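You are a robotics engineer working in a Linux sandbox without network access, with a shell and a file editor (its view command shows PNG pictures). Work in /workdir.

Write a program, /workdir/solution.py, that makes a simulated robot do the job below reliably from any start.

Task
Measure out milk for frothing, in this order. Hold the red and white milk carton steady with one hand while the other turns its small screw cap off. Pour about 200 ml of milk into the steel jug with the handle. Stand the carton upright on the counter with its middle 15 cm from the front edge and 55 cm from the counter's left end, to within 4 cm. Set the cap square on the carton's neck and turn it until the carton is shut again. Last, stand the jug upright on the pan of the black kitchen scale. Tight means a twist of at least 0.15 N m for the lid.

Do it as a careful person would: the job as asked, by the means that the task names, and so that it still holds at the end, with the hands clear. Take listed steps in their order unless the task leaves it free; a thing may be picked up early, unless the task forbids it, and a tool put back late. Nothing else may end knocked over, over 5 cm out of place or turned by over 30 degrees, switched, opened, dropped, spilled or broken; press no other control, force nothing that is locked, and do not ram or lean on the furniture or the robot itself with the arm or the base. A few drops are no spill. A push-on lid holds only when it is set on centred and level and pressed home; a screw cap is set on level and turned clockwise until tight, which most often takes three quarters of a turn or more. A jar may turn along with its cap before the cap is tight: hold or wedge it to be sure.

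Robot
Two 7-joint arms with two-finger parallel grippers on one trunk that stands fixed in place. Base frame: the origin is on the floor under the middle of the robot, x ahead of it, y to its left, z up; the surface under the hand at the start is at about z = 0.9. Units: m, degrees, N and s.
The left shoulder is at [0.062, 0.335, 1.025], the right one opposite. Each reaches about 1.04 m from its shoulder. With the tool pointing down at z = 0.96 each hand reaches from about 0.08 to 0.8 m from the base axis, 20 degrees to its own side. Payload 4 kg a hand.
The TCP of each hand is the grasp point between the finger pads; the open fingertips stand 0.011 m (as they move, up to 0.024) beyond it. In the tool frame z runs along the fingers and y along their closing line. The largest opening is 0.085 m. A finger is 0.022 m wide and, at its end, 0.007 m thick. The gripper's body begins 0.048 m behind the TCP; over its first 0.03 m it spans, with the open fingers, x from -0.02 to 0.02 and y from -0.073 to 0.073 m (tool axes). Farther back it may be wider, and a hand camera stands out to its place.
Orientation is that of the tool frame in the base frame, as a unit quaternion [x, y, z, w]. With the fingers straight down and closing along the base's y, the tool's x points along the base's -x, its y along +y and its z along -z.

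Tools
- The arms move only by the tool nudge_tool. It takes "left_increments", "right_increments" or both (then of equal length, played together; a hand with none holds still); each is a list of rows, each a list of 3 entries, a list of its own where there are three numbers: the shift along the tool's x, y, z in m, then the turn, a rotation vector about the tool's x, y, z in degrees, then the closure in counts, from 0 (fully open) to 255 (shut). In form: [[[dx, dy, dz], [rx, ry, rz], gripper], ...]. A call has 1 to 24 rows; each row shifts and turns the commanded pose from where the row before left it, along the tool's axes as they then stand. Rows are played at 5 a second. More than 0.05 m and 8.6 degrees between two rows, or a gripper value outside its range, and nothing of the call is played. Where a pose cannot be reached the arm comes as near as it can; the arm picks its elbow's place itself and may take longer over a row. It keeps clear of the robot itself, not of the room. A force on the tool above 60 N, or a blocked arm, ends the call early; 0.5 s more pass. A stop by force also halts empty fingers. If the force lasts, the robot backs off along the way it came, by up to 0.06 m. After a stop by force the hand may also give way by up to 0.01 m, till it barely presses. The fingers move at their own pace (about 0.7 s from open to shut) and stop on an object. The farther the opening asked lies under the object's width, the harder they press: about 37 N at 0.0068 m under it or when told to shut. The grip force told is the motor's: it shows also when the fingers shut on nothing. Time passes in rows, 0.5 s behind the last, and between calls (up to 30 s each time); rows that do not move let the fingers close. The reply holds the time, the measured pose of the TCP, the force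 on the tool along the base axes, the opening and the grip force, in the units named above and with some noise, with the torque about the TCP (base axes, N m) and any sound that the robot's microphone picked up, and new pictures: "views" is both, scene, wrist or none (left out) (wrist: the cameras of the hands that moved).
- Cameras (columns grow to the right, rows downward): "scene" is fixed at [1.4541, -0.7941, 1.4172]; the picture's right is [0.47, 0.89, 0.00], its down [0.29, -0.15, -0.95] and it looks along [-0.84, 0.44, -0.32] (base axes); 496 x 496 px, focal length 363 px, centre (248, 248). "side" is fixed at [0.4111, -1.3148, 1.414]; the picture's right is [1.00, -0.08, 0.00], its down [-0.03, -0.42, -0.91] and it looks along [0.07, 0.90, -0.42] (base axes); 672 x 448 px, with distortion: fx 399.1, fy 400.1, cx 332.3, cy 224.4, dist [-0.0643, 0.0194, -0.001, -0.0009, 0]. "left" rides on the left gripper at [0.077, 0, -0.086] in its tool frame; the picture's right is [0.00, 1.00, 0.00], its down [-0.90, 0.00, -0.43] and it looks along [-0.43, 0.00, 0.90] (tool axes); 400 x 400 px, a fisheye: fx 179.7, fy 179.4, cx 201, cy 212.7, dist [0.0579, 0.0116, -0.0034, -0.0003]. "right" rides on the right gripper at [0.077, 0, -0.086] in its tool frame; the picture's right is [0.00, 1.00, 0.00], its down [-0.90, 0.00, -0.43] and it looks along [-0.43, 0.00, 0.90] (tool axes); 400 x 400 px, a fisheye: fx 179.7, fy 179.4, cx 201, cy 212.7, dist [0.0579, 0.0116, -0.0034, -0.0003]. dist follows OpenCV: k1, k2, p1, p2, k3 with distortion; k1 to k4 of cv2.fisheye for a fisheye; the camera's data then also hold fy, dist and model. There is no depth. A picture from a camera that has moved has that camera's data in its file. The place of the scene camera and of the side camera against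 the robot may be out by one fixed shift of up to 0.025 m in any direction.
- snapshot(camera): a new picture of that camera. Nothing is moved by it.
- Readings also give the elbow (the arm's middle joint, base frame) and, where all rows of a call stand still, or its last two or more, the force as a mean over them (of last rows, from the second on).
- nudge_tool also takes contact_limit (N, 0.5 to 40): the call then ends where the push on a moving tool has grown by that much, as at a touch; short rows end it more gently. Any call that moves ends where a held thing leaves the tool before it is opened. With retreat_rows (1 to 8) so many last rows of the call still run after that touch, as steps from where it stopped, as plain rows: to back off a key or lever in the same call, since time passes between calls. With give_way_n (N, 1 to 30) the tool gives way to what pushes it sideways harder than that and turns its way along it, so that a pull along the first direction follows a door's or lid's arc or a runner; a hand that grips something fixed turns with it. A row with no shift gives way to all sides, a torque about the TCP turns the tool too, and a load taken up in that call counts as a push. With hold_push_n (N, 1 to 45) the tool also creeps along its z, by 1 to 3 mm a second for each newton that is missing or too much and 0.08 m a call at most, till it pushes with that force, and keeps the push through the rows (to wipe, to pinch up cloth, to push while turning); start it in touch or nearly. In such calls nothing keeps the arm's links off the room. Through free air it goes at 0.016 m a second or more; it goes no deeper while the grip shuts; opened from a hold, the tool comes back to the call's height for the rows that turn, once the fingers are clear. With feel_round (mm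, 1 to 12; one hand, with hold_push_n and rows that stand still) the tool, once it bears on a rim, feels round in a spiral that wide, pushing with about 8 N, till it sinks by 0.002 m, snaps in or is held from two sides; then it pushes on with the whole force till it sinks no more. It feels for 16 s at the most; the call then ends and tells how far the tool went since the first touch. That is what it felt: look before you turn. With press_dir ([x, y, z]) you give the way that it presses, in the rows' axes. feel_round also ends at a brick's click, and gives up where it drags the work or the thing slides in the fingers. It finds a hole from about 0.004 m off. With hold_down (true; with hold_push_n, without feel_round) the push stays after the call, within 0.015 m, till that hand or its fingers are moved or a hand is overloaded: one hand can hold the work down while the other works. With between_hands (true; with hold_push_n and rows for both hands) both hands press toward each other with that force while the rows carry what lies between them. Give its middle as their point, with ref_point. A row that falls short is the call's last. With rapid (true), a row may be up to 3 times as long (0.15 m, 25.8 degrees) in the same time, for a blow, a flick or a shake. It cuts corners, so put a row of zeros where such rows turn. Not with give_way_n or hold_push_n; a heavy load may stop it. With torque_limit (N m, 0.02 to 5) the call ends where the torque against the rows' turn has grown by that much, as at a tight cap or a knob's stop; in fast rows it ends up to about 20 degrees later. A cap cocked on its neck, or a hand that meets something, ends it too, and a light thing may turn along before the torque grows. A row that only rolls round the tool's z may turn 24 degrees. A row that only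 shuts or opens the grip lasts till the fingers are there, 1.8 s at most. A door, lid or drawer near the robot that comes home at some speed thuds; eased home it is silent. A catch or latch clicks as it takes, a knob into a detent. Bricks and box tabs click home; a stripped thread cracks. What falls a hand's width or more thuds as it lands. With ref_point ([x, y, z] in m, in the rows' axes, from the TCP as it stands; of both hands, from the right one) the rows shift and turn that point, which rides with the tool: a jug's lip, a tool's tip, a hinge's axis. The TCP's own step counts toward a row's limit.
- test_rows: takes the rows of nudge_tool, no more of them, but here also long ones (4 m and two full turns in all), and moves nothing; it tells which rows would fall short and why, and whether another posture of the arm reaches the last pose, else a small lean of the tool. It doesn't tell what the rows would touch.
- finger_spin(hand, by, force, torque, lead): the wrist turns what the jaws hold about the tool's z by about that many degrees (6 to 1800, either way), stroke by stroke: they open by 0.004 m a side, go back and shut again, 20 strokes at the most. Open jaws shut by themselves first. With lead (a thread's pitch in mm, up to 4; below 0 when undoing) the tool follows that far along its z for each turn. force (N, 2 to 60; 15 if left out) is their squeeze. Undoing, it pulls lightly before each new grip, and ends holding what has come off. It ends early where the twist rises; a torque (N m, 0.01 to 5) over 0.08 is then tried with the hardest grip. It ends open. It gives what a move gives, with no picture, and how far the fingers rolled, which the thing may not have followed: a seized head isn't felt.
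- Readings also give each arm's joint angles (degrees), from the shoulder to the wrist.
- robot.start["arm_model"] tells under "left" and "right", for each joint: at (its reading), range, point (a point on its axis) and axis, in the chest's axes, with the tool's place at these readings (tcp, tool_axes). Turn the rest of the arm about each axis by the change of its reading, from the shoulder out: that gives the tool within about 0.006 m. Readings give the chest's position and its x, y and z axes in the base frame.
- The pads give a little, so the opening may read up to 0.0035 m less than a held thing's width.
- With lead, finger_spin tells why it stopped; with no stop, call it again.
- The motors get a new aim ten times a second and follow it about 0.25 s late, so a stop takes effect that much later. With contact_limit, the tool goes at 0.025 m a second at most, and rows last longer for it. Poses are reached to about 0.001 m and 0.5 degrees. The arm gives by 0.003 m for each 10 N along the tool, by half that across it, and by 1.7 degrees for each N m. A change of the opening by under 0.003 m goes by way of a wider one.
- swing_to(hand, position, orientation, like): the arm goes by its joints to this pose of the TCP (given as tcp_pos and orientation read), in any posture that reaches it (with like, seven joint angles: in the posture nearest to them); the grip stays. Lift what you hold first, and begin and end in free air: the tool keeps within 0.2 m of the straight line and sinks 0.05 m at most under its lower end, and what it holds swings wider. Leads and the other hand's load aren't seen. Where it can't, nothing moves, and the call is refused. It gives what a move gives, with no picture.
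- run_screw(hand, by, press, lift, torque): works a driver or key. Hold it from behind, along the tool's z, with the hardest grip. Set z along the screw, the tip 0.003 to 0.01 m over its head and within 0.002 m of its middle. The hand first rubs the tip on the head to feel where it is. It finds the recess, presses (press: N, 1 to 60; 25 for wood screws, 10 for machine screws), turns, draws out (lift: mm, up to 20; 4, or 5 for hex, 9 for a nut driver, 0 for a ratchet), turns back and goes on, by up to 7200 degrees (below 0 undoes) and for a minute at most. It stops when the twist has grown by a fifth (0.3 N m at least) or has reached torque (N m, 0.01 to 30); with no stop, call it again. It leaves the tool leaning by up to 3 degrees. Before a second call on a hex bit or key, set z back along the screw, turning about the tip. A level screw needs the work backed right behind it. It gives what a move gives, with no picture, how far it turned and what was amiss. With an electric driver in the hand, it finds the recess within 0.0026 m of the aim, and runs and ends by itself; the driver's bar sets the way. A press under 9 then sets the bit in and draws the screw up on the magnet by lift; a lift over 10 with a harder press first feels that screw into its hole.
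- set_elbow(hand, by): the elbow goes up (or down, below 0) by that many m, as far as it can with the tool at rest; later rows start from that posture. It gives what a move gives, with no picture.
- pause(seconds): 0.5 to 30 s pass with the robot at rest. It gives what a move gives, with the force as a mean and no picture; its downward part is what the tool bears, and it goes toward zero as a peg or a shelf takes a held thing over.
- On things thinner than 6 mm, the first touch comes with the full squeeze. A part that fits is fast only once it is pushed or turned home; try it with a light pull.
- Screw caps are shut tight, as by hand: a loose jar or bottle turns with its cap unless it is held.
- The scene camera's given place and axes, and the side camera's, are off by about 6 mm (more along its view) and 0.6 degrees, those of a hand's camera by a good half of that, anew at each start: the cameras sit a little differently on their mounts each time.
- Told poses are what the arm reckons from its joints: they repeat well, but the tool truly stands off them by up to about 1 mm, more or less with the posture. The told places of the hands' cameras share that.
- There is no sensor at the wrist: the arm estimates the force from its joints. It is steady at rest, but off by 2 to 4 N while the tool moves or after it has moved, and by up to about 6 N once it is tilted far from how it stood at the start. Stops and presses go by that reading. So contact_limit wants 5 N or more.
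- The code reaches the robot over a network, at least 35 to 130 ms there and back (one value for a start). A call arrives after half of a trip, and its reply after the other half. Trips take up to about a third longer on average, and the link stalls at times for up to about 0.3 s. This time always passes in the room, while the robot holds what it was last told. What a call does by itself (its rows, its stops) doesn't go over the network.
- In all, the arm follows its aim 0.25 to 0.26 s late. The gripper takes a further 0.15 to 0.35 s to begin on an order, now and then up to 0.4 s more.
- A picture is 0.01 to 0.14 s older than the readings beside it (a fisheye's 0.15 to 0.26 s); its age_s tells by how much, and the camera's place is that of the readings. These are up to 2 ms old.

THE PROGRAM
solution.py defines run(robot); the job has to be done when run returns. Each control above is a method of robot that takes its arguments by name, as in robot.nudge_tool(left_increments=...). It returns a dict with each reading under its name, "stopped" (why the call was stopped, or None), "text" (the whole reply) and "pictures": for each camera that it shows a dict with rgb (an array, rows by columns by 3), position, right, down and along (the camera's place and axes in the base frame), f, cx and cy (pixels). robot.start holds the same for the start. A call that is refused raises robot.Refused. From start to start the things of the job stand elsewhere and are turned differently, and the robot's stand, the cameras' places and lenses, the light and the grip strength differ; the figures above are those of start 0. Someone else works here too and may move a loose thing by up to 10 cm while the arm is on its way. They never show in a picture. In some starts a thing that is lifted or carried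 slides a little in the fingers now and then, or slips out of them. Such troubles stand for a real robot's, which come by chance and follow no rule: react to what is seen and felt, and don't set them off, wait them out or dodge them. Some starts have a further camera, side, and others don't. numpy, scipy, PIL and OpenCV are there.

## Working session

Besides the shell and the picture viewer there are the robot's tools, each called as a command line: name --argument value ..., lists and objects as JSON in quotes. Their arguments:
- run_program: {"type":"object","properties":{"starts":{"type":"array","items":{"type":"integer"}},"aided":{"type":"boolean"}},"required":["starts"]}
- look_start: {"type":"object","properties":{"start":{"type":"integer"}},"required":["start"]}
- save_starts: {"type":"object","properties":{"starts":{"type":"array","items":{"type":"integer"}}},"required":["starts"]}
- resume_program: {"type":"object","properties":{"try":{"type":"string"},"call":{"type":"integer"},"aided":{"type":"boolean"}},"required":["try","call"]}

Start 0 reads:
time: 0.0
left_tcp_pos: [0.35, 0.1397, 1.2439]
left_orientation: [0.001, 1.0, 0.0, 0.001]
left_ft_force: [0.0, 0.0, 0.0]
left_ft_torque: [0.0, 0.0, 0.0]
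left_width: 0.0851
left_grasp_force: 0.1
left_joint angles: [24.0, 7.6, -11.5, 61.8, 1.7, 110.6, 145.3]
left_elbow: [0.1119, 0.3131, 1.4419]
right_tcp_pos: [0.3535, -0.129, 1.2441]
right_orientation: [0.001, 1.0, 0.0, 0.0]
right_ft_force: [0.0, 0.0, 0.0]
right_ft_torque: [0.0, 0.0, 0.0]
right_width: 0.0851
right_grasp_force: 0.1
right_joint angles: [30.1, 8.7, -5.4, 60.4, 0.9, 111.0, 144.9]
right_elbow: [0.1171, -0.303, 1.441]
chest position: [-0.0, 0.0, 1.0248]
chest axes: [[1.0, -0.0002, 0.0], [0.0002, 1.0, 0.0], [0.0, 0.0, 1.0]]
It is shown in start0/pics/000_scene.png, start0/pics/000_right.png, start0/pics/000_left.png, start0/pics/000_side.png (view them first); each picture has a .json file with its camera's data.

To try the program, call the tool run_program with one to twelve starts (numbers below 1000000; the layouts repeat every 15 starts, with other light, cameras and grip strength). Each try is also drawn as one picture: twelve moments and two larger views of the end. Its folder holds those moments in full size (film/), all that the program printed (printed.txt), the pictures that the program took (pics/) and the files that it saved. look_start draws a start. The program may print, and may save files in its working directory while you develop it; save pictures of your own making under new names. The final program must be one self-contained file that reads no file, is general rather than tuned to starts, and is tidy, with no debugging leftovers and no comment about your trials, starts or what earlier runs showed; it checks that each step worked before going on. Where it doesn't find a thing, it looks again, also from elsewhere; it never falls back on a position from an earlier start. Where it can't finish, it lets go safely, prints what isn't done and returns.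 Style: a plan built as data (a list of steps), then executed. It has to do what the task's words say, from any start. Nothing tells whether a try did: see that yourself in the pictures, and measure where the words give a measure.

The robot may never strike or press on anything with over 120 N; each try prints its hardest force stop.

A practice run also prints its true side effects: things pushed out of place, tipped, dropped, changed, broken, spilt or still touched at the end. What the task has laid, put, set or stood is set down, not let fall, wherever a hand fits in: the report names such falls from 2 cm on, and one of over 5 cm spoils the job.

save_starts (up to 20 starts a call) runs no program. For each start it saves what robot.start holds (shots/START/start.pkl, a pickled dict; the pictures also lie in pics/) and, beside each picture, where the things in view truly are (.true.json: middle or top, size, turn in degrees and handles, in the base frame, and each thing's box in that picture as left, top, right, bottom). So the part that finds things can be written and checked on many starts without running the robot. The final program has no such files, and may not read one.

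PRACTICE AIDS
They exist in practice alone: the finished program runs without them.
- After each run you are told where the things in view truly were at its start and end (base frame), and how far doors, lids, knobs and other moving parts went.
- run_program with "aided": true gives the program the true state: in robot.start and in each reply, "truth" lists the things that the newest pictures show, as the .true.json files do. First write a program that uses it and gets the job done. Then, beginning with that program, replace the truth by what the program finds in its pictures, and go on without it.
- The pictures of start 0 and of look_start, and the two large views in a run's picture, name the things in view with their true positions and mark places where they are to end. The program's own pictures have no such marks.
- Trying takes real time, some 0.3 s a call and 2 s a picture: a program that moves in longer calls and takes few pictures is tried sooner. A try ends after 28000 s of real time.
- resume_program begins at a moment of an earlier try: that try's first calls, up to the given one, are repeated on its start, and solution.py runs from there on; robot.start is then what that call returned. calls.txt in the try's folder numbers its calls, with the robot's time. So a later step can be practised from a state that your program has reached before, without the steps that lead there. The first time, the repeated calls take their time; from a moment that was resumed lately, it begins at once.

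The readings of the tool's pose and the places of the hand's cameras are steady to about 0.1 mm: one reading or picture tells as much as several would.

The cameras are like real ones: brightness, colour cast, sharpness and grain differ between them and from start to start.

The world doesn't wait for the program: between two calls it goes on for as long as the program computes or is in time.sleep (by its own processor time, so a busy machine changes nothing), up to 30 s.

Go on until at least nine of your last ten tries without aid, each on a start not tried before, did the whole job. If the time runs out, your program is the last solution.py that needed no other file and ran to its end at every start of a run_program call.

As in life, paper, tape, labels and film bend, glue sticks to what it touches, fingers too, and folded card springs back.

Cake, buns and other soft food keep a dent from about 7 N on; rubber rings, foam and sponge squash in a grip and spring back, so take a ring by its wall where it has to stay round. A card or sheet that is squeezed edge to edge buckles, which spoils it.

```bash
cd /workdir; ls -laR . | head -50; cat start0/pics/*.json; nproc; free -g; python3 -c "import numpy, scipy, cv2, PIL; print(numpy.__version__, scipy.__version__, cv2.__version__, PIL.__version__)"; python3 --version; pip list 2>/dev/null
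```

```text
.:
total 16
drwxr-xr-x  4 agent agent 4096 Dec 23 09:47 .
drwxr-xr-x 22 root  root  4096 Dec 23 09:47 ..
drwxr-xr-x  2 agent agent 4096 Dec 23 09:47 pics
drwxr-xr-x  3 agent agent 4096 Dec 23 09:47 start0

./pics:
total 8
drwxr-xr-x 2 agent agent 4096 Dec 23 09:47 .
drwxr-xr-x 4 agent agent 4096 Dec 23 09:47 ..

./start0:
total 12
drwxr-xr-x 3 agent agent 4096 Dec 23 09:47 .
drwxr-xr-x 4 agent agent 4096 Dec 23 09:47 ..
drwxr-xr-x 2 agent agent 4096 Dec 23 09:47 pics

./start0/pics:
total 1228
drwxr-xr-x 2 agent agent   4096 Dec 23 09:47 .
drwxr-xr-x 3 agent agent   4096 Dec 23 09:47 ..
-rw-r--r-- 1 agent agent    270 Jan  1  1970 000_left.json
-rw-r--r-- 1 agent agent 251242 Jan  1  1970 000_left.png
-rw-r--r-- 1 agent agent    270 Jan  1  1970 000_right.json
-rw-r--r-- 1 agent agent 215129 Jan  1  1970 000_right.png
-rw-r--r-- 1 agent agent    198 Jan  1  1970 000_scene.json
-rw-r--r-- 1 agent agent 368501 Jan  1  1970 000_scene.png
-rw-r--r-- 1 agent agent    277 Jan  1  1970 000_side.json
-rw-r--r-- 1 agent agent 389606 Jan  1  1970 000_side.png
{"position": [0.2726, 0.139, 1.3304], "right": [0.0009, 1.0, 0.002], "down": [0.9019, -0.0017, 0.4318], "along": [0.4318, 0.0014, -0.9019], "f": 179.7, "cx": 201.0, "cy": 212.7, "fy": 179.4, "dist": [0.0579, 0.0116, -0.0034, -0.0003], "model": "fisheye", "age_s": 0.218}{"position": [0.2767, -0.1291, 1.3304], "right": [0.0006, 1.0, 0.001], "down": [0.9028, -0.001, 0.4301], "along": [0.4301, 0.0006, -0.9028], "f": 179.7, "cx": 201.0, "cy": 212.7, "fy": 179.4, "dist": [0.0579, 0.0116, -0.0034, -0.0003], "model": "fisheye", "age_s": 0.19}{"position": [1.4541, -0.7941, 1.4172], "right": [0.4651, 0.8852, 0.0], "down": [0.2857, -0.1501, -0.9465], "along": [-0.8379, 0.4403, -0.3227], "f": 362.7, "cx": 248.0, "cy": 248.0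, "age_s": 0.061}{"position": [0.4111, -1.3148, 1.414], "right": [0.9967, -0.0814, 0.0], "down": [-0.0346, -0.4233, -0.9053], "along": [0.0737, 0.9023, -0.4247], "f": 399.1, "cx": 332.3, "cy": 224.4, "fy": 400.1, "dist": [-0.0643, 0.0194, -0.001, -0.0009, 0], "model": "radial", "age_s": 0.094}2
               total        used        free      shared  buff/cache   available
Mem:               3           0           3           0           0           3
Swap:              0           0           0
2.3.5 1.16.1 4.12.0 12.3.0
Python 3.13.15
```

View /workdir/start0/pics/000_scene.png

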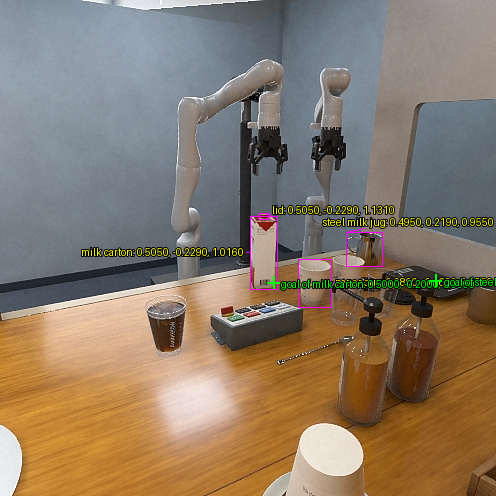

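View /workdir/start0/pics/000_side.png

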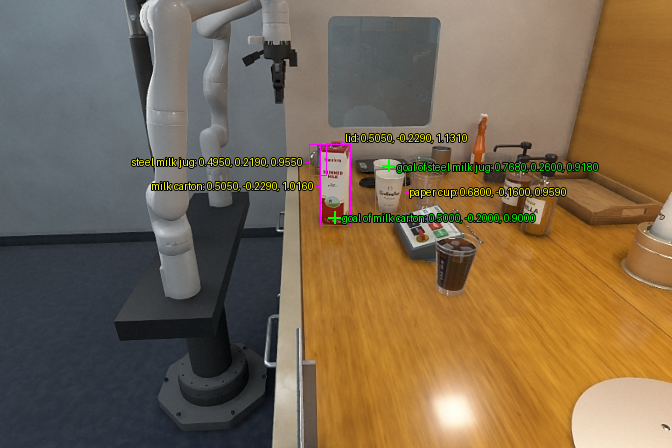

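View /workdir/start0/pics/000_left.png

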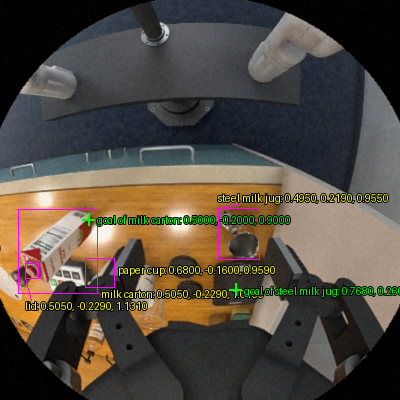

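View /workdir/start0/pics/000_right.png

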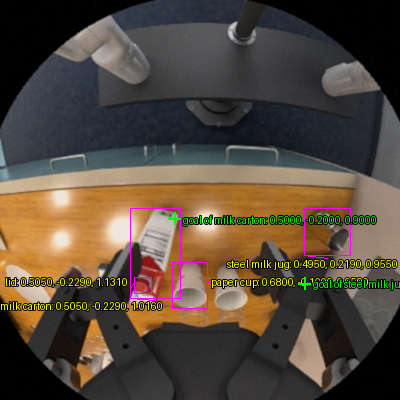

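save_starts --starts '[0,1,2,3,4,5,6,7,8,9,10,11,12,13,14]'

```text
shots/0: start.pkl, pics/000_scene.true.json, pics/000_right.true.json, pics/000_left.true.json, pics/000_side.true.json
shots/1: start.pkl, pics/000_scene.true.json, pics/000_right.true.json, pics/000_left.true.json, pics/000_side.true.json
shots/2: start.pkl, pics/000_scene.true.json, pics/000_right.true.json, pics/000_left.true.json, pics/000_side.true.json
shots/3: start.pkl, pics/000_scene.true.json, pics/000_right.true.json, pics/000_left.true.json, pics/000_side.true.json
shots/4: start.pkl, pics/000_scene.true.json, pics/000_right.true.json, pics/000_left.true.json, pics/000_side.true.json
shots/5: start.pkl, pics/000_scene.true.json, pics/000_right.true.json, pics/000_left.true.json, pics/000_side.true.json
shots/6: start.pkl, pics/000_scene.true.json, pics/000_right.true.json, pics/000_left.true.json, pics/000_side.true.json
shots/7: start.pkl, pics/000_scene.true.json, pics/000_right.true.json, pics/000_left.true.json, pics/000_side.true.json
shots/8: start.pkl, pics/000_scene.true.json, pics/000_right.true.json, pics/000_left.true.json, pics/000_side.true.json
shots/9: start.pkl, pics/000_scene.true.json, pics/000_right.true.json, pics/000_left.true.json, pics/000_side.true.json
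shots/10: start.pkl, pics/000_scene.true.json, pics/000_right.true.json, pics/000_left.true.json, pics/000_side.true.json
shots/11: start.pkl, pics/000_scene.true.json, pics/000_right.true.json, pics/000_left.true.json, pics/000_side.true.json
shots/12: start.pkl, pics/000_scene.true.json, pics/000_right.true.json, pics/000_left.true.json, pics/000_side.true.json
shots/13: start.pkl, pics/000_scene.true.json, pics/000_right.true.json, pics/000_left.true.json, pics/000_side.true.json
shots/14: start.pkl, pics/000_scene.true.json, pics/000_right.true.json, pics/000_left.true.json, pics/000_side.true.json
```

```bash
cd /workdir; ls -R . | head -60
```

```text
.:
pics
shots
start0

./pics:

./shots:
0
1
10
11
12
13
14
2
3
4
5
6
7
8
9

./shots/0:
pics
start.pkl

./shots/0/pics:
000_left.json
000_left.png
000_left.true.json
000_right.json
000_right.png
000_right.true.json
000_scene.json
000_scene.png
000_scene.true.json
000_side.json
000_side.png
000_side.true.json

./shots/1:
pics
start.pkl

./shots/1/pics:
000_left.json
000_left.png
000_left.true.json
000_right.json
000_right.png
000_right.true.json
000_scene.json
000_scene.png
000_scene.true.json
000_side.json
000_side.png
000_side.true.json
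```

```bash
cd /workdir; cat shots/0/pics/000_scene.true.json; echo; python3 -c "
import pickle
d=pickle.load(open('shots/0/start.pkl','rb'))
for k,v in d.items():
    if k=='pictures':
        for c,p in v.items(): print(c,{a:(b if a!='rgb' else b.shape) for a,b in p.items()})
    else: print(k,repr(v)[:3000])
"
```

```text
{"time_s": 0.0, "things": [{"name": "milk carton", "centre": [0.505, -0.229, 1.016], "size": [0.069, 0.069, 0.233], "yaw": 162.0, "tilt": 0, "foot_top_z": [0.9, 1.133], "box": [250, 216, 277, 289]}, {"name": "steel milk jug", "centre": [0.495, 0.219, 0.955], "size": [0.125, 0.086, 0.11], "yaw": -141.0, "tilt": 0, "foot_top_z": [0.9, 1.01], "handles": [[0.448, 0.181, 0.97]], "box": [346, 232, 382, 266]}, {"name": "counter front strip", "top": [0.48, -0.3, 0.9], "size": [1.16, 0.24], "yaw": -90.0}, {"name": "kitchen scale pan", "top": [0.768, 0.26, 0.918], "size": [0.146, 0.14], "yaw": -90.0}, {"name": "lid", "centre": [0.505, -0.229, 1.131], "size": [0.027, 0.027, 0.011], "yaw": 162.0, "tilt": 0, "foot_top_z": [1.125, 1.136], "box": [259, 213, 268, 219]}, {"name": "paper cup", "centre": [0.68, -0.16, 0.959], "size": [0.089, 0.087, 0.118], "yaw": -100.0, "tilt": 0, "foot_top_z": [0.9, 1.018], "box": [298, 259, 331, 307]}]}
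stopped None
text 'time: 0.0\nleft_tcp_pos: [0.35, 0.1397, 1.2439]\nleft_orientation: [0.001, 1.0, 0.0, 0.001]\nleft_ft_force: [0.0, 0.0, 0.0]\nleft_ft_torque: [0.0, 0.0, 0.0]\nleft_width: 0.0851\nleft_grasp_force: 0.1\nleft_joint angles: [24.0, 7.6, -11.5, 61.8, 1.7, 110.6, 145.3]\nleft_elbow: [0.1119, 0.3131, 1.4419]\nright_tcp_pos: [0.3535, -0.129, 1.2441]\nright_orientation: [0.001, 1.0, 0.0, 0.0]\nright_ft_force: [0.0, 0.0, 0.0]\nright_ft_torque: [0.0, 0.0, 0.0]\nright_width: 0.0851\nright_grasp_force: 0.1\nright_joint angles: [30.1, 8.7, -5.4, 60.4, 0.9, 111.0, 144.9]\nright_elbow: [0.1171, -0.303, 1.441]\nchest position: [-0.0, 0.0, 1.0248]\nchest axes: [[1.0, -0.0002, 0.0], [0.0002, 1.0, 0.0], [0.0, 0.0, 1.0]]'
time 0.0
left_tcp_pos [0.35, 0.1397, 1.2439]
left_orientation [0.001, 1.0, 0.0, 0.001]
left_ft_force [0.0, 0.0, 0.0]
left_ft_torque [0.0, 0.0, 0.0]
left_width 0.0851
left_grasp_force 0.1
left_joint angles [24.0, 7.6, -11.5, 61.8, 1.7, 110.6, 145.3]
left_elbow [0.1119, 0.3131, 1.4419]
right_tcp_pos [0.3535, -0.129, 1.2441]
right_orientation [0.001, 1.0, 0.0, 0.0]
right_ft_force [0.0, 0.0, 0.0]
right_ft_torque [0.0, 0.0, 0.0]
right_width 0.0851
right_grasp_force 0.1
right_joint angles [30.1, 8.7, -5.4, 60.4, 0.9, 111.0, 144.9]
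right_elbow [0.1171, -0.303, 1.441]
chest position [-0.0, 0.0, 1.0248]
chest axes [[1.0, -0.0002, 0.0], [0.0002, 1.0, 0.0], [0.0, 0.0, 1.0]]
scene {'position': array([ 1.4541, -0.7941,  1.4172]), 'right': array([0.4651, 0.8852, 0.    ]), 'down': array([ 0.2857, -0.1501, -0.9465]), 'along': array([-0.8379,  0.4403, -0.3227]), 'f': 362.7, 'cx': 248.0, 'cy': 248.0, 'age_s': 0.061, 'rgb': (496, 496, 3)}
right {'position': array([ 0.2767, -0.1291,  1.3304]), 'right': array([6.e-04, 1.e+00, 1.e-03]), 'down': array([ 0.9028, -0.001 ,  0.4301]), 'along': array([ 4.301e-01,  6.000e-04, -9.028e-01]), 'f': 179.7, 'cx': 201.0, 'cy': 212.7, 'fy': 179.4, 'dist': array([ 0.0579,  0.0116, -0.0034, -0.0003]), 'model': 'fisheye', 'age_s': 0.19, 'rgb': (400, 400, 3)}
left {'position': array([0.2726, 0.139 , 1.3304]), 'right': array([9.e-04, 1.e+00, 2.e-03]), 'down': array([ 0.9019, -0.0017,  0.4318]), 'along': array([ 0.4318,  0.0014, -0.9019]), 'f': 179.7, 'cx': 201.0, 'cy': 212.7, 'fy': 179.4, 'dist': array([ 0.0579,  0.0116, -0.0034, -0.0003]), 'model': 'fisheye', 'age_s': 0.218, 'rgb': (400, 400, 3)}
side {'position': array([ 0.4111, -1.3148,  1.414 ]), 'right': array([ 0.9967, -0.0814,  0.    ]), 'down': array([-0.0346, -0.4233, -0.9053]), 'along': array([ 0.0737,  0.9023, -0.4247]), 'f': 399.1, 'cx': 332.3, 'cy': 224.4, 'fy': 400.1, 'dist': array([-0.0643,  0.0194, -0.001 , -0.0009,  0.    ]), 'model': 'radial', 'age_s': 0.094, 'rgb': (448, 672, 3)}
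arm_model {'left': {'at': [24.01, 7.58, -11.45, 61.85, 1.69, 110.64, 145.28], 'range': [[-175.0, 175.0], [-126.0, 126.0], [-175.0, 175.0], [2.0, 145.0], [-175.0, 175.0], [-117.0, 117.0], [-175.0, 175.0]], 'point': [[0.06, 0.33, -0.1284], [0.0622, 0.3349, 0.0], [0.0901, 0.3294, 0.2085], [0.1118, 0.313, 0.4173], [0.2682, 0.1965, 0.4912], [0.3494, 0.1398, 0.5286], [0.3497, 0.1397, 0.3612]], 'axis': [[0.0, 0.0, -1.0], [0.4069, 0.9135, 0.0], [0.1205, -0.0537, 0.9913], [0.5786, 0.8152, -0.0262], [0.7681, -0.5338, 0.3538], [0.5703, 0.8215, 0.0014], [0.002, 0.0003, -1.0]], 'slides': [False, False, False, False, False, False, False], 'tcp': [0.3499, 0.1398, 0.2191], 'tool_axes': [[-1.0, 0.0009, -0.002], [0.0009, 1.0, 0.0003], [0.002, 0.0003, -1.0]]}, 'right': {'at': [30.08, 8.7, -5.37, 60.37, 0.88, 110.98, 144.89], 'range': [[-175.0, 175.0], [-126.0, 126.0], [-175.0, 175.0], [2.0, 145.0], [-175.0, 175.0], [-117.0, 117.0], [-175.0, 175.0]], 'point': [[0.06, -0.33, -0.1284], [0.0627, -0.3347, 0.0], [0.0934, -0.3242, 0.208], [0.1173, -0.3031, 0.416], [0.2728, -0.186, 0.4907], [0.3537, -0.129, 0.5286], [0.3536, -0.129, 0.3611]], 'axis': [[0.0, 0.0, 1.0], [-0.5012, 0.8653, 0.0], [-0.1309, -0.0758, -0.9885], [-0.5791, 0.8152, 0.0141], [-0.7642, -0.5366, -0.3579], [-0.5746, 0.8184, -0.0002], [0.0, 0.0003, 1.0]], 'slides': [False, False, False, False, False, False, False], 'tcp': [0.3536, -0.129, 0.2191], 'tool_axes': [[-1.0, 0.0007, 0.0], [0.0007, 1.0, -0.0003], [0.0, -0.0003, -1.0]]}}
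```

```bash
cd /workdir; cat > show_truth.py <<'E'
import json,glob,pickle,sys
for s in sorted(int(p.split('/')[1]) for p in glob.glob('shots/*')):
    T={}
    for f in glob.glob(f'shots/{s}/pics/*.true.json'):
        for t in json.load(open(f))['things']: T[t['name']]=t
    d=pickle.load(open(f'shots/{s}/start.pkl','rb'))
    print('==',s,list(d['pictures']),d['left_tcp_pos'],d['right_tcp_pos'],d['chest position'],d['pictures']['scene']['position'])
    for n in sorted(T):
        t=T[n]; print('   ',n,t.get('centre',t.get('top')),t['size'],t['yaw'],t.get('handles',''))
E
python3 show_truth.py
```

```text
== 0 ['scene', 'right', 'left', 'side'] [0.35, 0.1397, 1.2439] [0.3535, -0.129, 1.2441] [-0.0, 0.0, 1.0248] [ 1.4541 -0.7941  1.4172]
    counter front strip [0.48, -0.3, 0.9] [1.16, 0.24] -90.0 
    kitchen scale pan [0.768, 0.26, 0.918] [0.146, 0.14] -90.0 
    lid [0.505, -0.229, 1.131] [0.027, 0.027, 0.011] 162.0 
    milk carton [0.505, -0.229, 1.016] [0.069, 0.069, 0.233] 162.0 
    paper cup [0.68, -0.16, 0.959] [0.089, 0.087, 0.118] -100.0 
    steel milk jug [0.495, 0.219, 0.955] [0.125, 0.086, 0.11] -141.0 [[0.448, 0.181, 0.97]]
== 1 ['scene', 'right', 'left', 'side'] [0.3717, 0.0563, 1.2438] [0.3144, -0.335, 1.244] [0.0001, -0.0, 1.0248] [ 0.0451 -0.0241  1.4882]
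    counter front strip [0.48, -0.4, 0.9] [1.16, 0.24] -90.0 
    kitchen scale pan [0.768, 0.099, 0.918] [0.146, 0.14] -90.0 Traceback (most recent call last):
  File "/workdir/show_truth.py", line 9, in <module>
    t=T[n]; print('   ',n,t.get('centre',t.get('top')),t['size'],t['yaw'],t.get('handles',''))
                                                       ~^^^^^^^^
KeyError: 'size'
```

```bash
cd /workdir; mkdir -p v; cat > mont.py <<'E'
import sys,cv2,numpy as np
def mont(files,out,cols,scale=1,labels=None):
    ims=[cv2.imread(f) if isinstance(f,str) else f for f in files]
    h=max(i.shape[0] for i in ims);w=max(i.shape[1] for i in ims)
    rows=(len(ims)+cols-1)//cols
    M=np.zeros((rows*h,cols*w,3),np.uint8)
    for k,i in enumerate(ims):
        i=i.copy()
        lab=labels[k] if labels else (files[k][-28:] if isinstance(files[k],str) else str(k))
        cv2.putText(i,str(lab),(3,14),0,0.45,(0,255,255),1)
        M[k//cols*h:k//cols*h+i.shape[0],k%cols*w:k%cols*w+i.shape[1]]=i
    if scale!=1: M=cv2.resize(M,None,fx=scale,fy=scale,interpolation=cv2.INTER_CUBIC if scale>1 else cv2.INTER_AREA)
    cv2.imwrite(out,M)
if __name__=='__main__':
    mont(sys.argv[4:],sys.argv[1],int(sys.argv[2]),float(sys.argv[3]))
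E
python3 mont.py v/a.png 4 1 $(for i in $(seq 0 14); do echo shots/$i/pics/000_scene.png; done)
python3 mont.py v/b.png 5 1 $(for i in $(seq 0 14); do echo shots/$i/pics/000_right.png; done)
python3 mont.py v/c.png 5 1 $(for i in $(seq 0 14); do echo shots/$i/pics/000_left.png; done)
```

```text
(no output)
```

View /workdir/v/a.png

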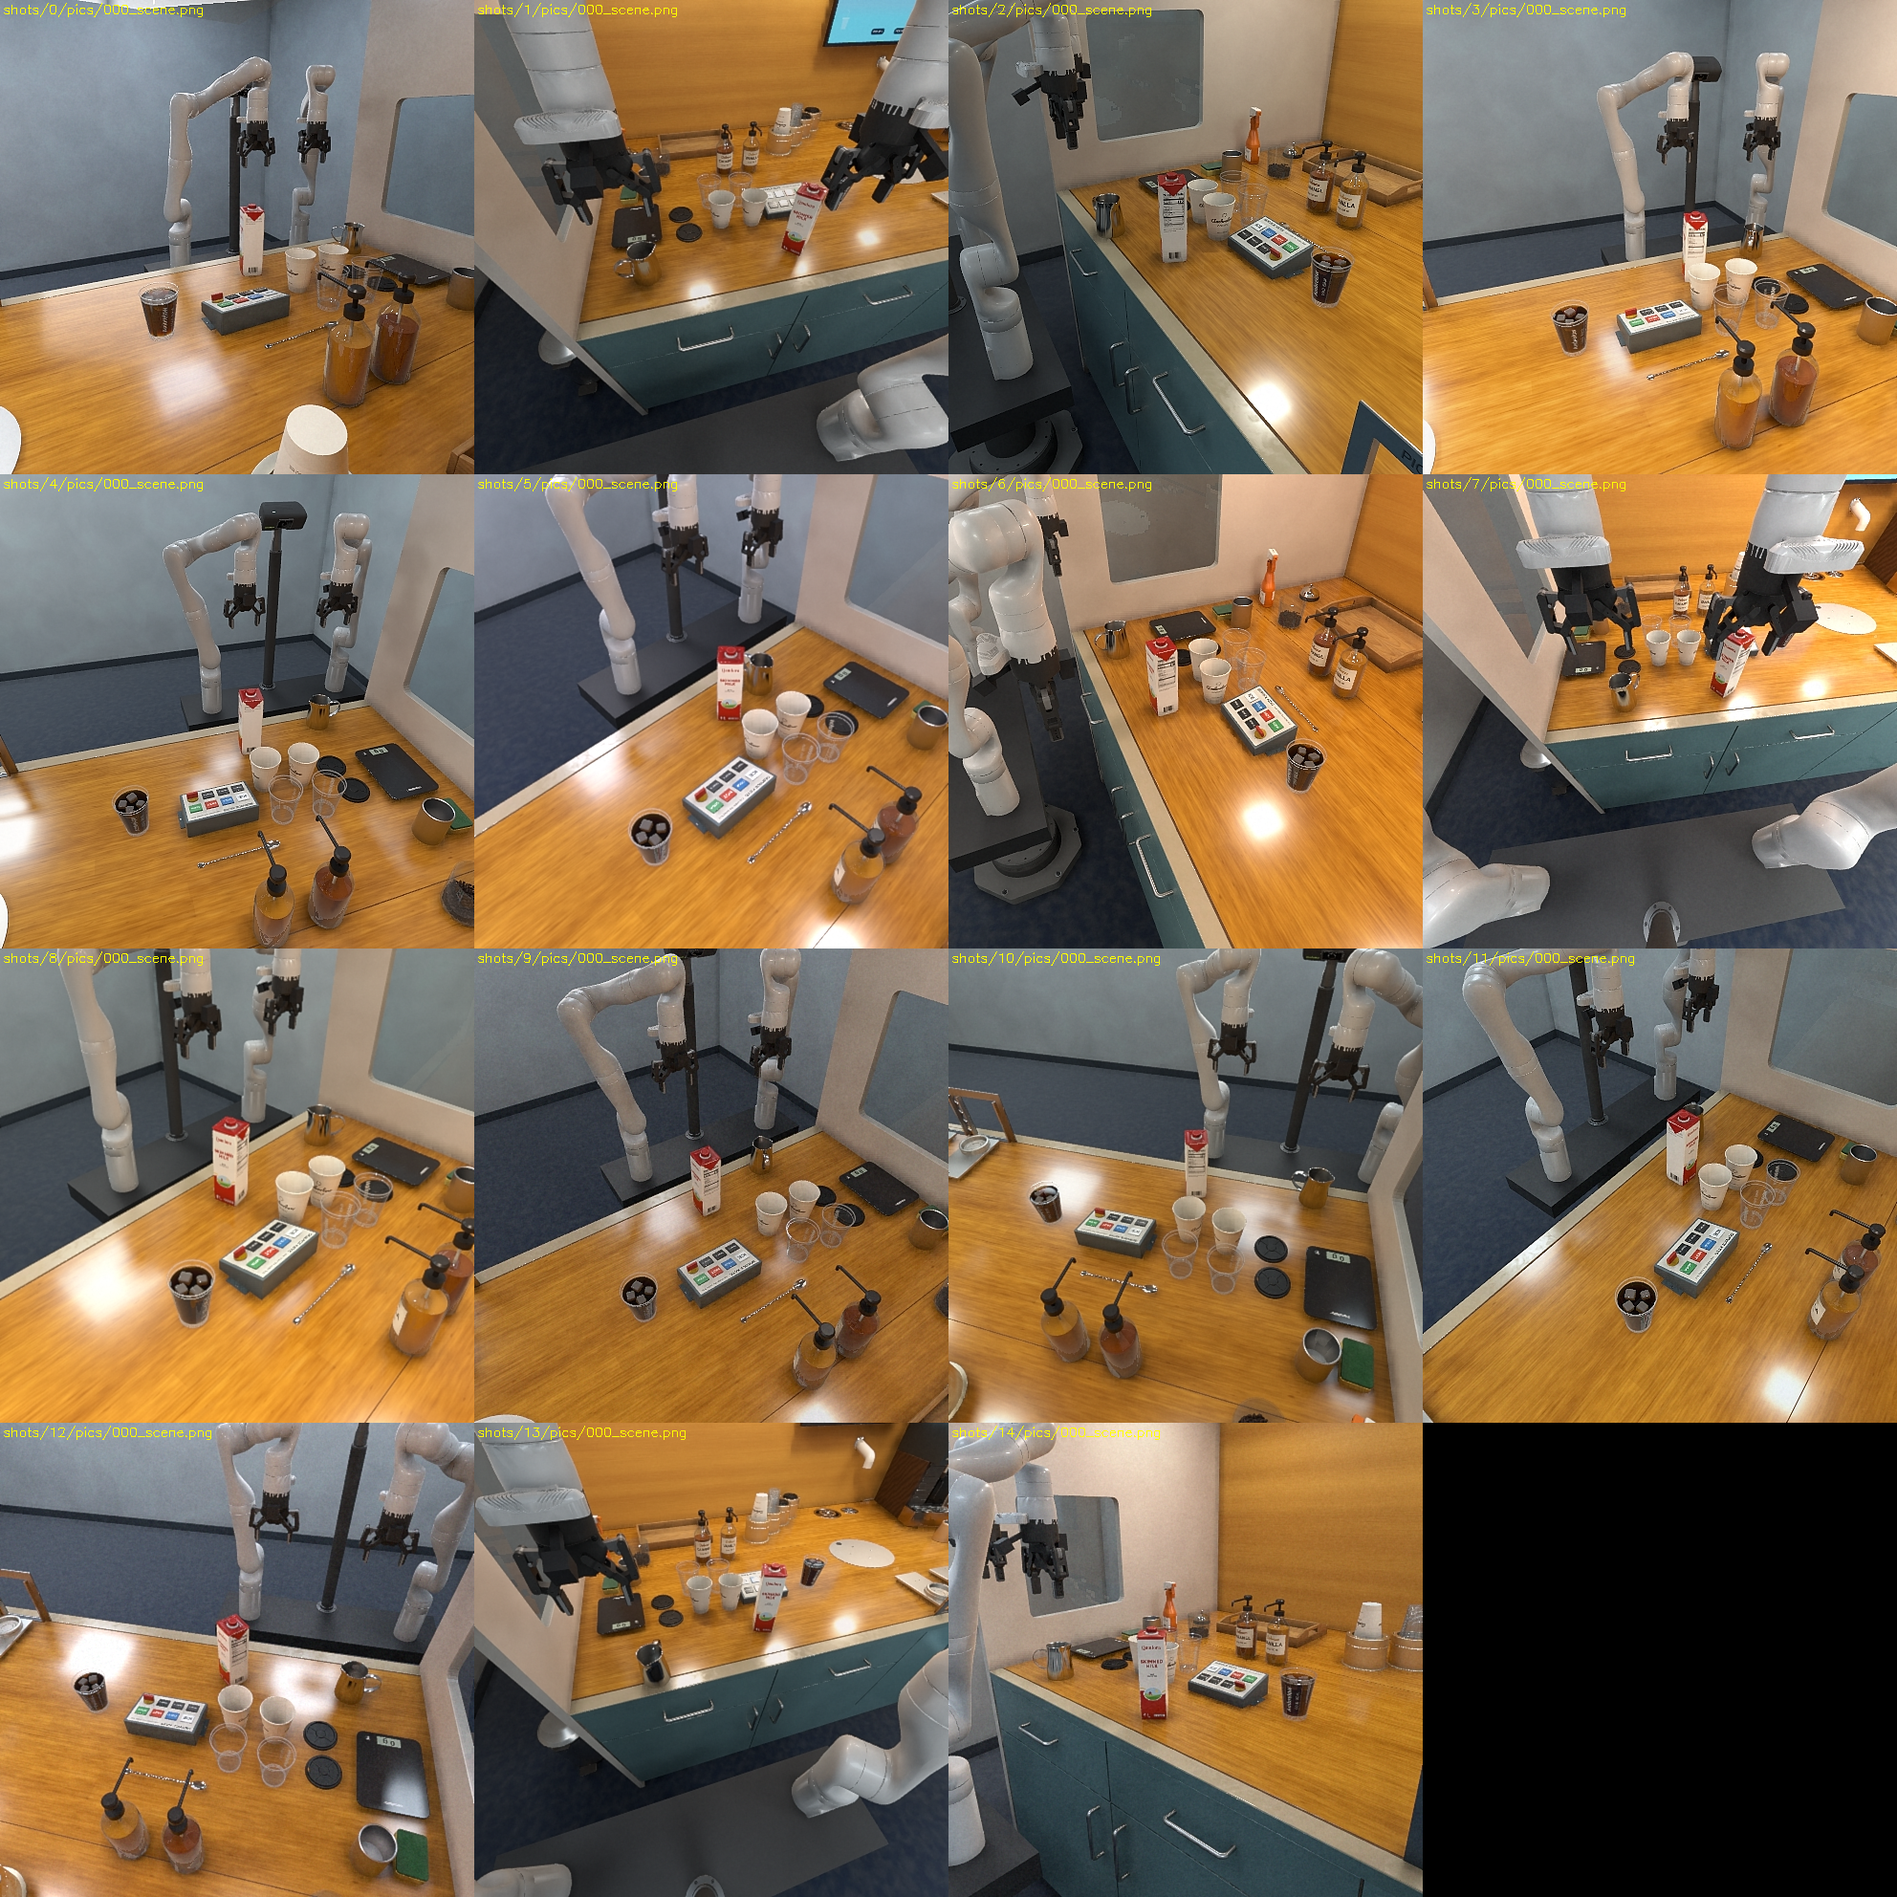

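```bash
cd /workdir; sed -i "s/t\['size'\],t\['yaw'\]/t.get('size'),t.get('yaw')/" show_truth.py; python3 show_truth.py
```

```text
== 0 ['scene', 'right', 'left', 'side'] [0.35, 0.1397, 1.2439] [0.3535, -0.129, 1.2441] [-0.0, 0.0, 1.0248] [ 1.4541 -0.7941  1.4172]
    counter front strip [0.48, -0.3, 0.9] [1.16, 0.24] -90.0 
    kitchen scale pan [0.768, 0.26, 0.918] [0.146, 0.14] -90.0 
    lid [0.505, -0.229, 1.131] [0.027, 0.027, 0.011] 162.0 
    milk carton [0.505, -0.229, 1.016] [0.069, 0.069, 0.233] 162.0 
    paper cup [0.68, -0.16, 0.959] [0.089, 0.087, 0.118] -100.0 
    steel milk jug [0.495, 0.219, 0.955] [0.125, 0.086, 0.11] -141.0 [[0.448, 0.181, 0.97]]
== 1 ['scene', 'right', 'left', 'side'] [0.3717, 0.0563, 1.2438] [0.3144, -0.335, 1.244] [0.0001, -0.0, 1.0248] [ 0.0451 -0.0241  1.4882]
    counter front strip [0.48, -0.4, 0.9] [1.16, 0.24] -90.0 
    kitchen scale pan [0.768, 0.099, 0.918] [0.146, 0.14] -90.0 
    kitchen scale tare button [0.664, 0.044, 0.919] None None [[0.664, 0.044, 0.921]]
    lid [0.521, -0.415, 1.131] [0.027, 0.027, 0.011] -138.0 
    milk carton [0.521, -0.415, 1.016] [0.069, 0.069, 0.233] -138.0 
    steel milk jug [0.509, 0.088, 0.955] [0.125, 0.086, 0.11] 109.0 [[0.489, 0.145, 0.97]]
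== 2 ['scene', 'right', 'left', 'side'] [0.3757, 0.0061, 1.2435] [0.2827, -0.2486, 1.2443] [-0.0001, -0.0, 1.0248] [ 0.0524 -1.2289  1.5358]
    counter front strip [0.48, -0.35, 0.9] [1.16, 0.24] -90.0 
    cup lid [0.67, -0.029, 0.906] [0.096, 0.096, 0.012] -75.0 
    kitchen scale pan [0.768, 0.151, 0.918] [0.146, 0.14] -90.0 
    lid [0.514, -0.305, 1.131] [0.027, 0.027, 0.011] -112.0 
    milk carton [0.514, -0.305, 1.016] [0.069, 0.069, 0.233] -112.0 
    steel milk jug [0.411, -0.071, 0.955] [0.125, 0.086, 0.11] 102.0 [[0.398, -0.012, 0.97]]
== 3 ['scene', 'right', 'left', 'side'] [0.3701, 0.0671, 1.244] [0.2924, -0.236, 1.2441] [-0.0001, 0.0, 1.0247] [ 1.4432 -0.7569  1.5696]
    counter front strip [0.48, -0.4, 0.9] [1.16, 0.24] -90.0 
    kitchen scale pan [0.768, 0.104, 0.918] [0.146, 0.14] -90.0 
    lid [0.531, -0.274, 1.131] [0.027, 0.027, 0.011] -18.0 
    milk carton [0.531, -0.274, 1.016] [0.069, 0.069, 0.233] -18.0 
    steel milk jug [0.477, -0.004, 0.955] [0.125, 0.086, 0.11] -42.0 [[0.522, -0.045, 0.97]]
== 4 ['scene', 'right', 'left', 'side'] [0.3705, 0.067, 1.2439] [0.2848, -0.246, 1.244] [0.0002, 0.0, 1.0246] [ 1.4227 -0.6295  1.745 ]
    counter front strip [0.53, -0.4, 0.9] [1.16, 0.24] -90.0 
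    kitchen scale pan [0.818, 0.098, 0.918] [0.146, 0.14] -90.0 
    lid [0.553, -0.309, 1.131] [0.027, 0.027, 0.011] 172.0 
    milk carton [0.553, -0.309, 1.016] [0.069, 0.069, 0.233] 173.0 
    steel milk jug [0.498, 0.0, 0.955] [0.125, 0.086, 0.11] 83.0 [[0.506, 0.06, 0.97]]
== 5 ['scene', 'right', 'left', 'side'] [0.3756, -0.0017, 1.2431] [0.3018, -0.2246, 1.2438] [-0.0001, 0.0, 1.0248] [ 1.1434 -0.9191  1.8347]
    counter front strip [0.48, -0.4, 0.9] [1.16, 0.24] -90.0 
    kitchen scale pan [0.768, 0.103, 0.918] [0.146, 0.14] -90.0 
    kitchen scale tare button [0.664, 0.048, 0.919] None None [[0.664, 0.048, 0.921]]
    lid [0.524, -0.27, 1.131] [0.027, 0.027, 0.011] 44.0 
    milk carton [0.524, -0.27, 1.016] [0.069, 0.069, 0.233] 44.0 
    steel milk jug [0.489, -0.12, 0.955] [0.125, 0.086, 0.11] 179.0 [[0.428, -0.119, 0.97]]
== 6 ['scene', 'right', 'left', 'side'] [0.3746, 0.0357, 1.2444] [0.2529, -0.6221, 1.2441] [-0.0001, 0.0001, 1.0248] [ 0.2574 -1.2196  1.7513]
    counter front strip [0.53, -0.4, 0.9] [1.16, 0.24] -90.0 
    kitchen scale pan [0.818, 0.104, 0.918] [0.146, 0.14] -90.0 
    lid [0.573, -0.297, 1.131] [0.027, 0.027, 0.011] -89.0 
    milk carton [0.573, -0.297, 1.016] [0.069, 0.069, 0.233] -89.0 
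    steel milk jug [0.51, 0.04, 0.955] [0.125, 0.086, 0.11] -167.0 [[0.451, 0.026, 0.97]]
== 7 ['scene', 'right', 'left', 'side'] [0.3733, 0.0468, 1.2437] [0.3217, -0.1956, 1.2438] [-0.0002, 0.0001, 1.0248] [ 0.0382 -0.0125  1.476 ]
    counter front strip [0.53, -0.35, 0.9] [1.16, 0.24] -90.0 
    kitchen scale pan [0.818, 0.201, 0.918] [0.146, 0.14] -90.0 
    lid [0.55, -0.317, 1.131] [0.027, 0.027, 0.011] -150.0 
    milk carton [0.55, -0.317, 1.016] [0.069, 0.069, 0.233] -150.0 
    steel milk jug [0.545, 0.033, 0.955] [0.125, 0.086, 0.11] -47.0 [[0.587, -0.012, 0.97]]
== 8 ['scene', 'right', 'left', 'side'] [0.3661, 0.0865, 1.244] [0.3191, -0.1997, 1.2442] [-0.0001, 0.0, 1.0248] [ 1.1866 -0.9652  1.6892]
    counter front strip [0.48, -0.3, 0.9] [1.16, 0.24] -90.0 
    kitchen scale pan [0.768, 0.192, 0.918] [0.146, 0.14] -90.0 
    kitchen scale tare button [0.664, 0.137, 0.919] None None [[0.664, 0.137, 0.921]]
    lid [0.505, -0.27, 1.131] [0.027, 0.027, 0.011] 12.0 
    milk carton [0.505, -0.27, 1.016] [0.069, 0.069, 0.233] 12.0 
    steel milk jug [0.515, 0.148, 0.955] [0.125, 0.086, 0.11] 27.0 [[0.57, 0.175, 0.97]]
== 9 ['scene', 'right', 'left', 'side'] [0.3731, 0.0507, 1.2442] [0.2887, -0.2419, 1.2438] [0.0001, 0.0001, 1.0249] [ 1.2258 -0.6942  1.8544]
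    counter front strip [0.48, -0.3, 0.9] [1.16, 0.24] -90.0 
    cup lid [0.67, 0.08, 0.906] [0.096, 0.096, 0.012] -75.0 
    kitchen scale pan [0.768, 0.26, 0.918] [0.146, 0.14] -90.0 
    lid [0.496, -0.271, 1.131] [0.027, 0.027, 0.011] -2.0 
    milk carton [0.496, -0.271, 1.016] [0.069, 0.069, 0.233] -2.0 
    steel milk jug [0.453, -0.008, 0.955] [0.125, 0.086, 0.11] -24.0 [[0.508, -0.033, 0.97]]
== 10 ['scene', 'right', 'left', 'side'] [0.3722, 0.0542, 1.2442] [0.2833, -0.2472, 1.2439] [0.0001, -0.0001, 1.0249] [ 1.3528 -0.0841  1.7632]
    counter front strip [0.48, -0.4, 0.9] [1.16, 0.24] -90.0 
    kitchen scale pan [0.768, 0.145, 0.918] [0.146, 0.14] -90.0 
    kitchen scale tare button [0.664, 0.09, 0.919] None None [[0.664, 0.09, 0.921]]
    lid [0.489, -0.304, 1.131] [0.027, 0.027, 0.011] 17.0 
    milk carton [0.489, -0.304, 1.016] [0.069, 0.069, 0.233] 18.0 
    steel milk jug [0.43, 0.056, 0.955] [0.125, 0.086, 0.11] -103.0 [[0.417, -0.003, 0.97]]
== 11 ['scene', 'right', 'left', 'side'] [0.3643, 0.0909, 1.2435] [0.2993, -0.2272, 1.244] [0.0001, -0.0002, 1.0248] [ 1.0572 -0.9704  1.8132]
    counter front strip [0.48, -0.35, 0.9] [1.16, 0.24] -90.0 
    cup lid [0.65, 0.0, 0.906] [0.096, 0.096, 0.012] -75.0 
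    kitchen scale pan [0.748, 0.18, 0.918] [0.146, 0.14] -90.0 
    lid [0.522, -0.202, 1.131] [0.027, 0.027, 0.011] 86.0 
    milk carton [0.522, -0.202, 1.016] [0.069, 0.069, 0.233] 86.0 
    steel milk jug [0.423, -0.002, 0.955] [0.125, 0.086, 0.11] 122.0 [[0.391, 0.05, 0.97]]
== 12 ['scene', 'right', 'left', 'side'] [0.3636, 0.0977, 1.2437] [0.3054, -0.2206, 1.2438] [-0.0001, -0.0002, 1.0249] [ 1.3884 -0.0931  1.8349]
    counter front strip [0.53, -0.35, 0.9] [1.16, 0.24] -90.0 
    kitchen scale pan [0.841, 0.18, 0.918] [0.146, 0.14] -90.0 
    lid [0.581, -0.285, 1.131] [0.027, 0.027, 0.011] 45.0 
    milk carton [0.581, -0.285, 1.016] [0.069, 0.069, 0.233] 45.0 
    steel milk jug [0.574, 0.092, 0.955] [0.125, 0.086, 0.11] 86.0 [[0.579, 0.153, 0.97]]
== 13 ['scene', 'right', 'left', 'side'] [0.3727, 0.0479, 1.2438] [0.2273, -0.634, 1.2685] [-0.0001, -0.0001, 1.0248] [ 0.0365 -0.0271  1.4778]
    counter front strip [0.53, -0.4, 0.9] [1.16, 0.24] -90.0 
    kitchen scale pan [0.818, 0.096, 0.918] [0.146, 0.14] -90.0 
    lid [0.582, -0.4, 1.131] [0.027, 0.027, 0.011] -112.0 
    milk carton [0.582, -0.4, 1.016] [0.069, 0.069, 0.233] -112.0 
    steel milk jug [0.479, -0.001, 0.955] [0.125, 0.086, 0.11] -21.0 [[0.536, -0.023, 0.97]]
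== 14 ['scene', 'right', 'left', 'side'] [0.3739, 0.0373, 1.2437] [0.3346, -0.3154, 1.2438] [-0.0, -0.0, 1.0246] [-0.1308 -1.1624  1.4072]
    counter front strip [0.53, -0.4, 0.9] [1.16, 0.24] -90.0 
    kitchen scale pan [0.818, 0.146, 0.918] [0.146, 0.14] -90.0 
    lid [0.545, -0.42, 1.131] [0.027, 0.027, 0.011] -49.0 
    milk carton [0.545, -0.42, 1.016] [0.069, 0.069, 0.233] -49.0 
    steel milk jug [0.522, 0.028, 0.955] [0.125, 0.086, 0.11] 146.0 [[0.471, 0.062, 0.97]]
```

View /workdir/v/b.png

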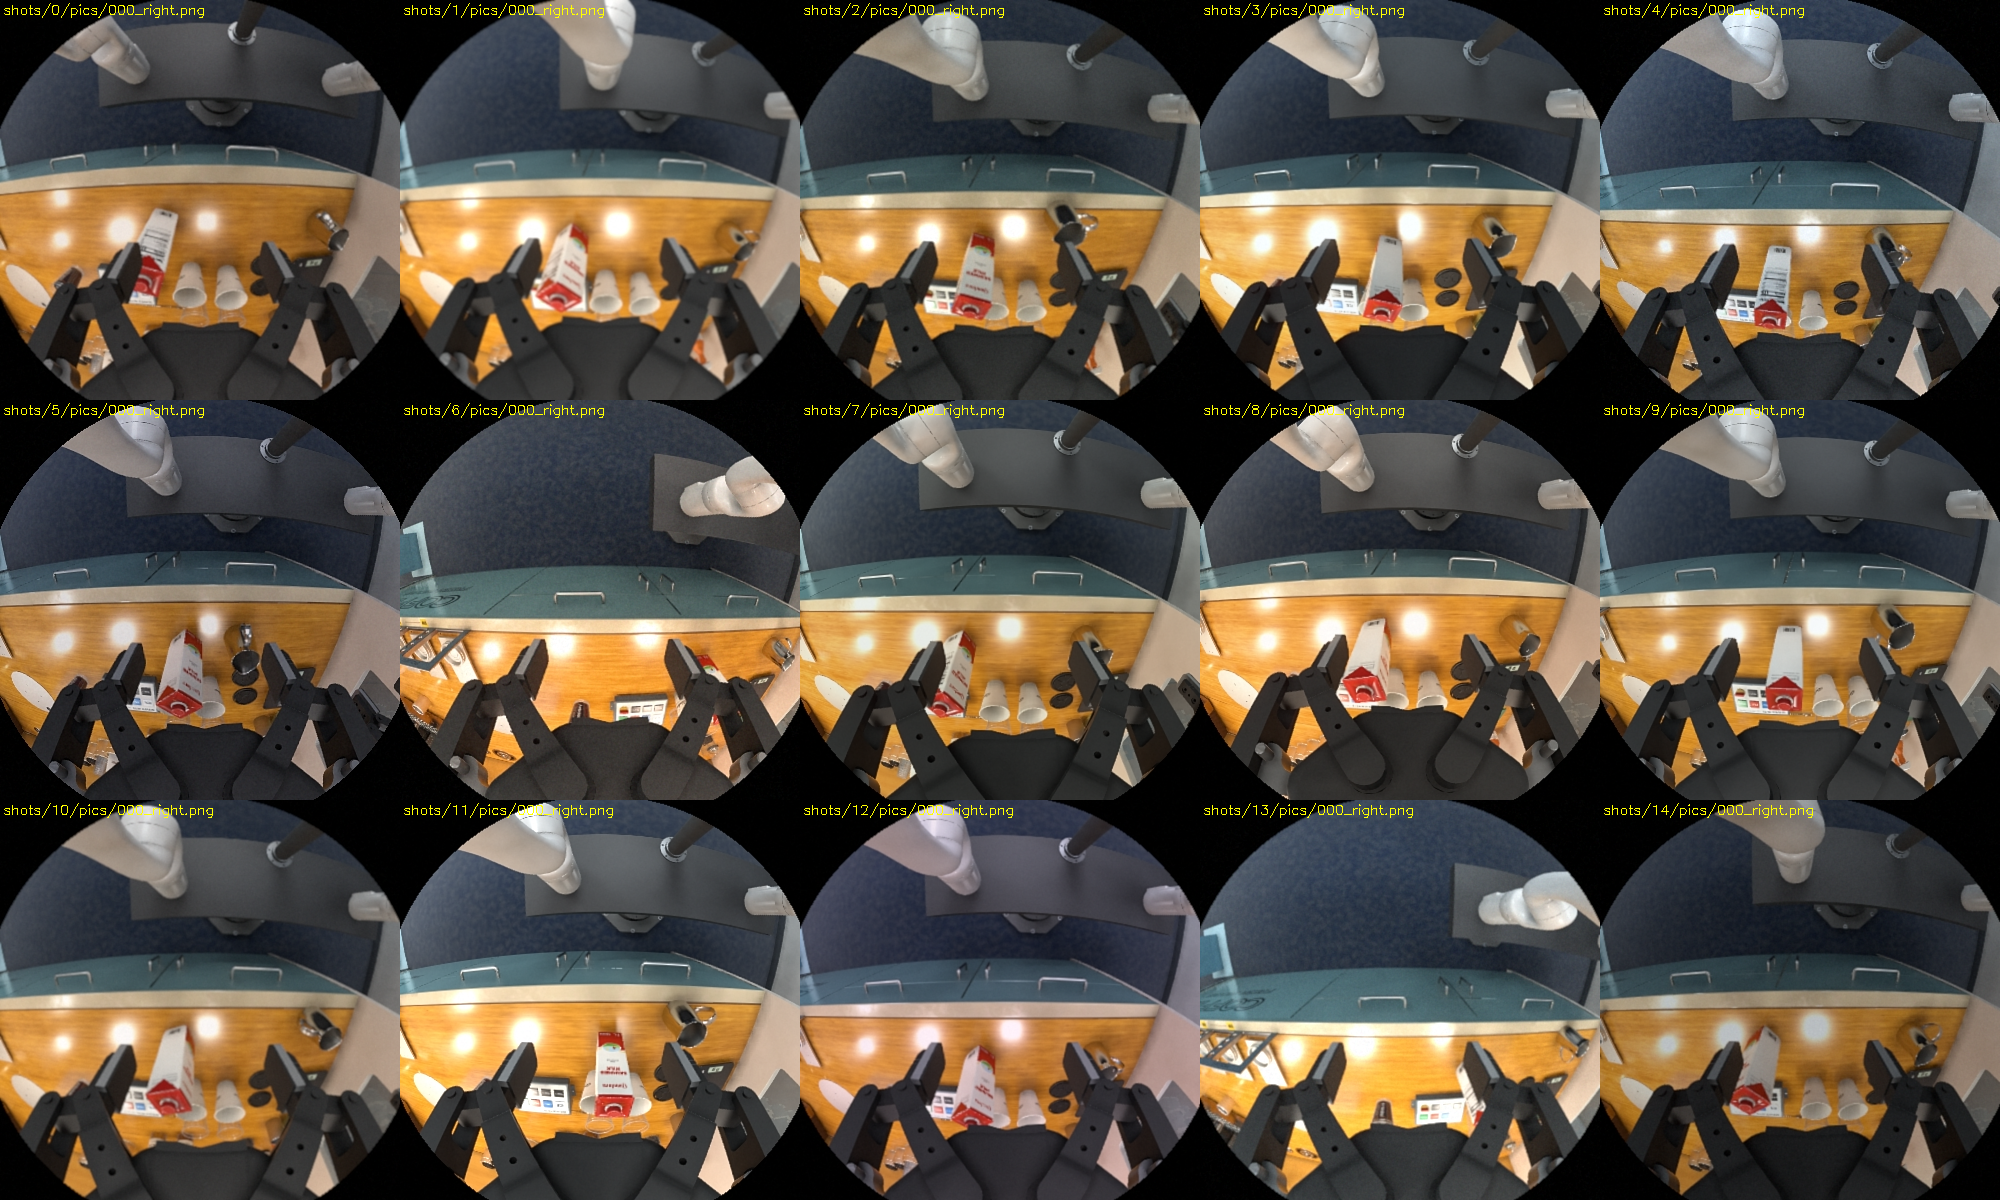

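look_start --start 12

```text
time: 0.0
left_tcp_pos: [0.3636, 0.0977, 1.2437]
left_orientation: [0.0, 1.0, 0.0, 0.0]
left_ft_force: [0.0, 0.0, 0.0]
left_ft_torque: [0.0, 0.0, 0.0]
left_width: 0.0852
left_grasp_force: 0.1
left_joint angles: [33.4, 12.6, -5.6, 55.5, 1.4, 112.0, 141.6]
left_elbow: [0.1391, 0.2839, 1.436]
right_tcp_pos: [0.3054, -0.2206, 1.2438]
right_orientation: [0.001, 1.0, 0.0, 0.001]
right_ft_force: [0.0, 0.0, 0.0]
right_ft_torque: [0.0, 0.0, 0.0]
right_width: 0.0852
right_grasp_force: 0.1
right_joint angles: [89.2, -9.2, 52.2, 74.7, 7.8, 110.7, 145.4]
right_elbow: [0.0671, -0.3931, 1.4412]
chest position: [-0.0001, -0.0002, 1.0249]
chest axes: [[1.0, -0.0002, 0.0], [0.0002, 1.0, 0.0], [0.0, 0.0, 1.0]]
pictures: runs/002_start12/pics/000_scene.png, runs/002_start12/pics/000_right.png, runs/002_start12/pics/000_left.png, runs/002_start12/pics/000_side.png
```

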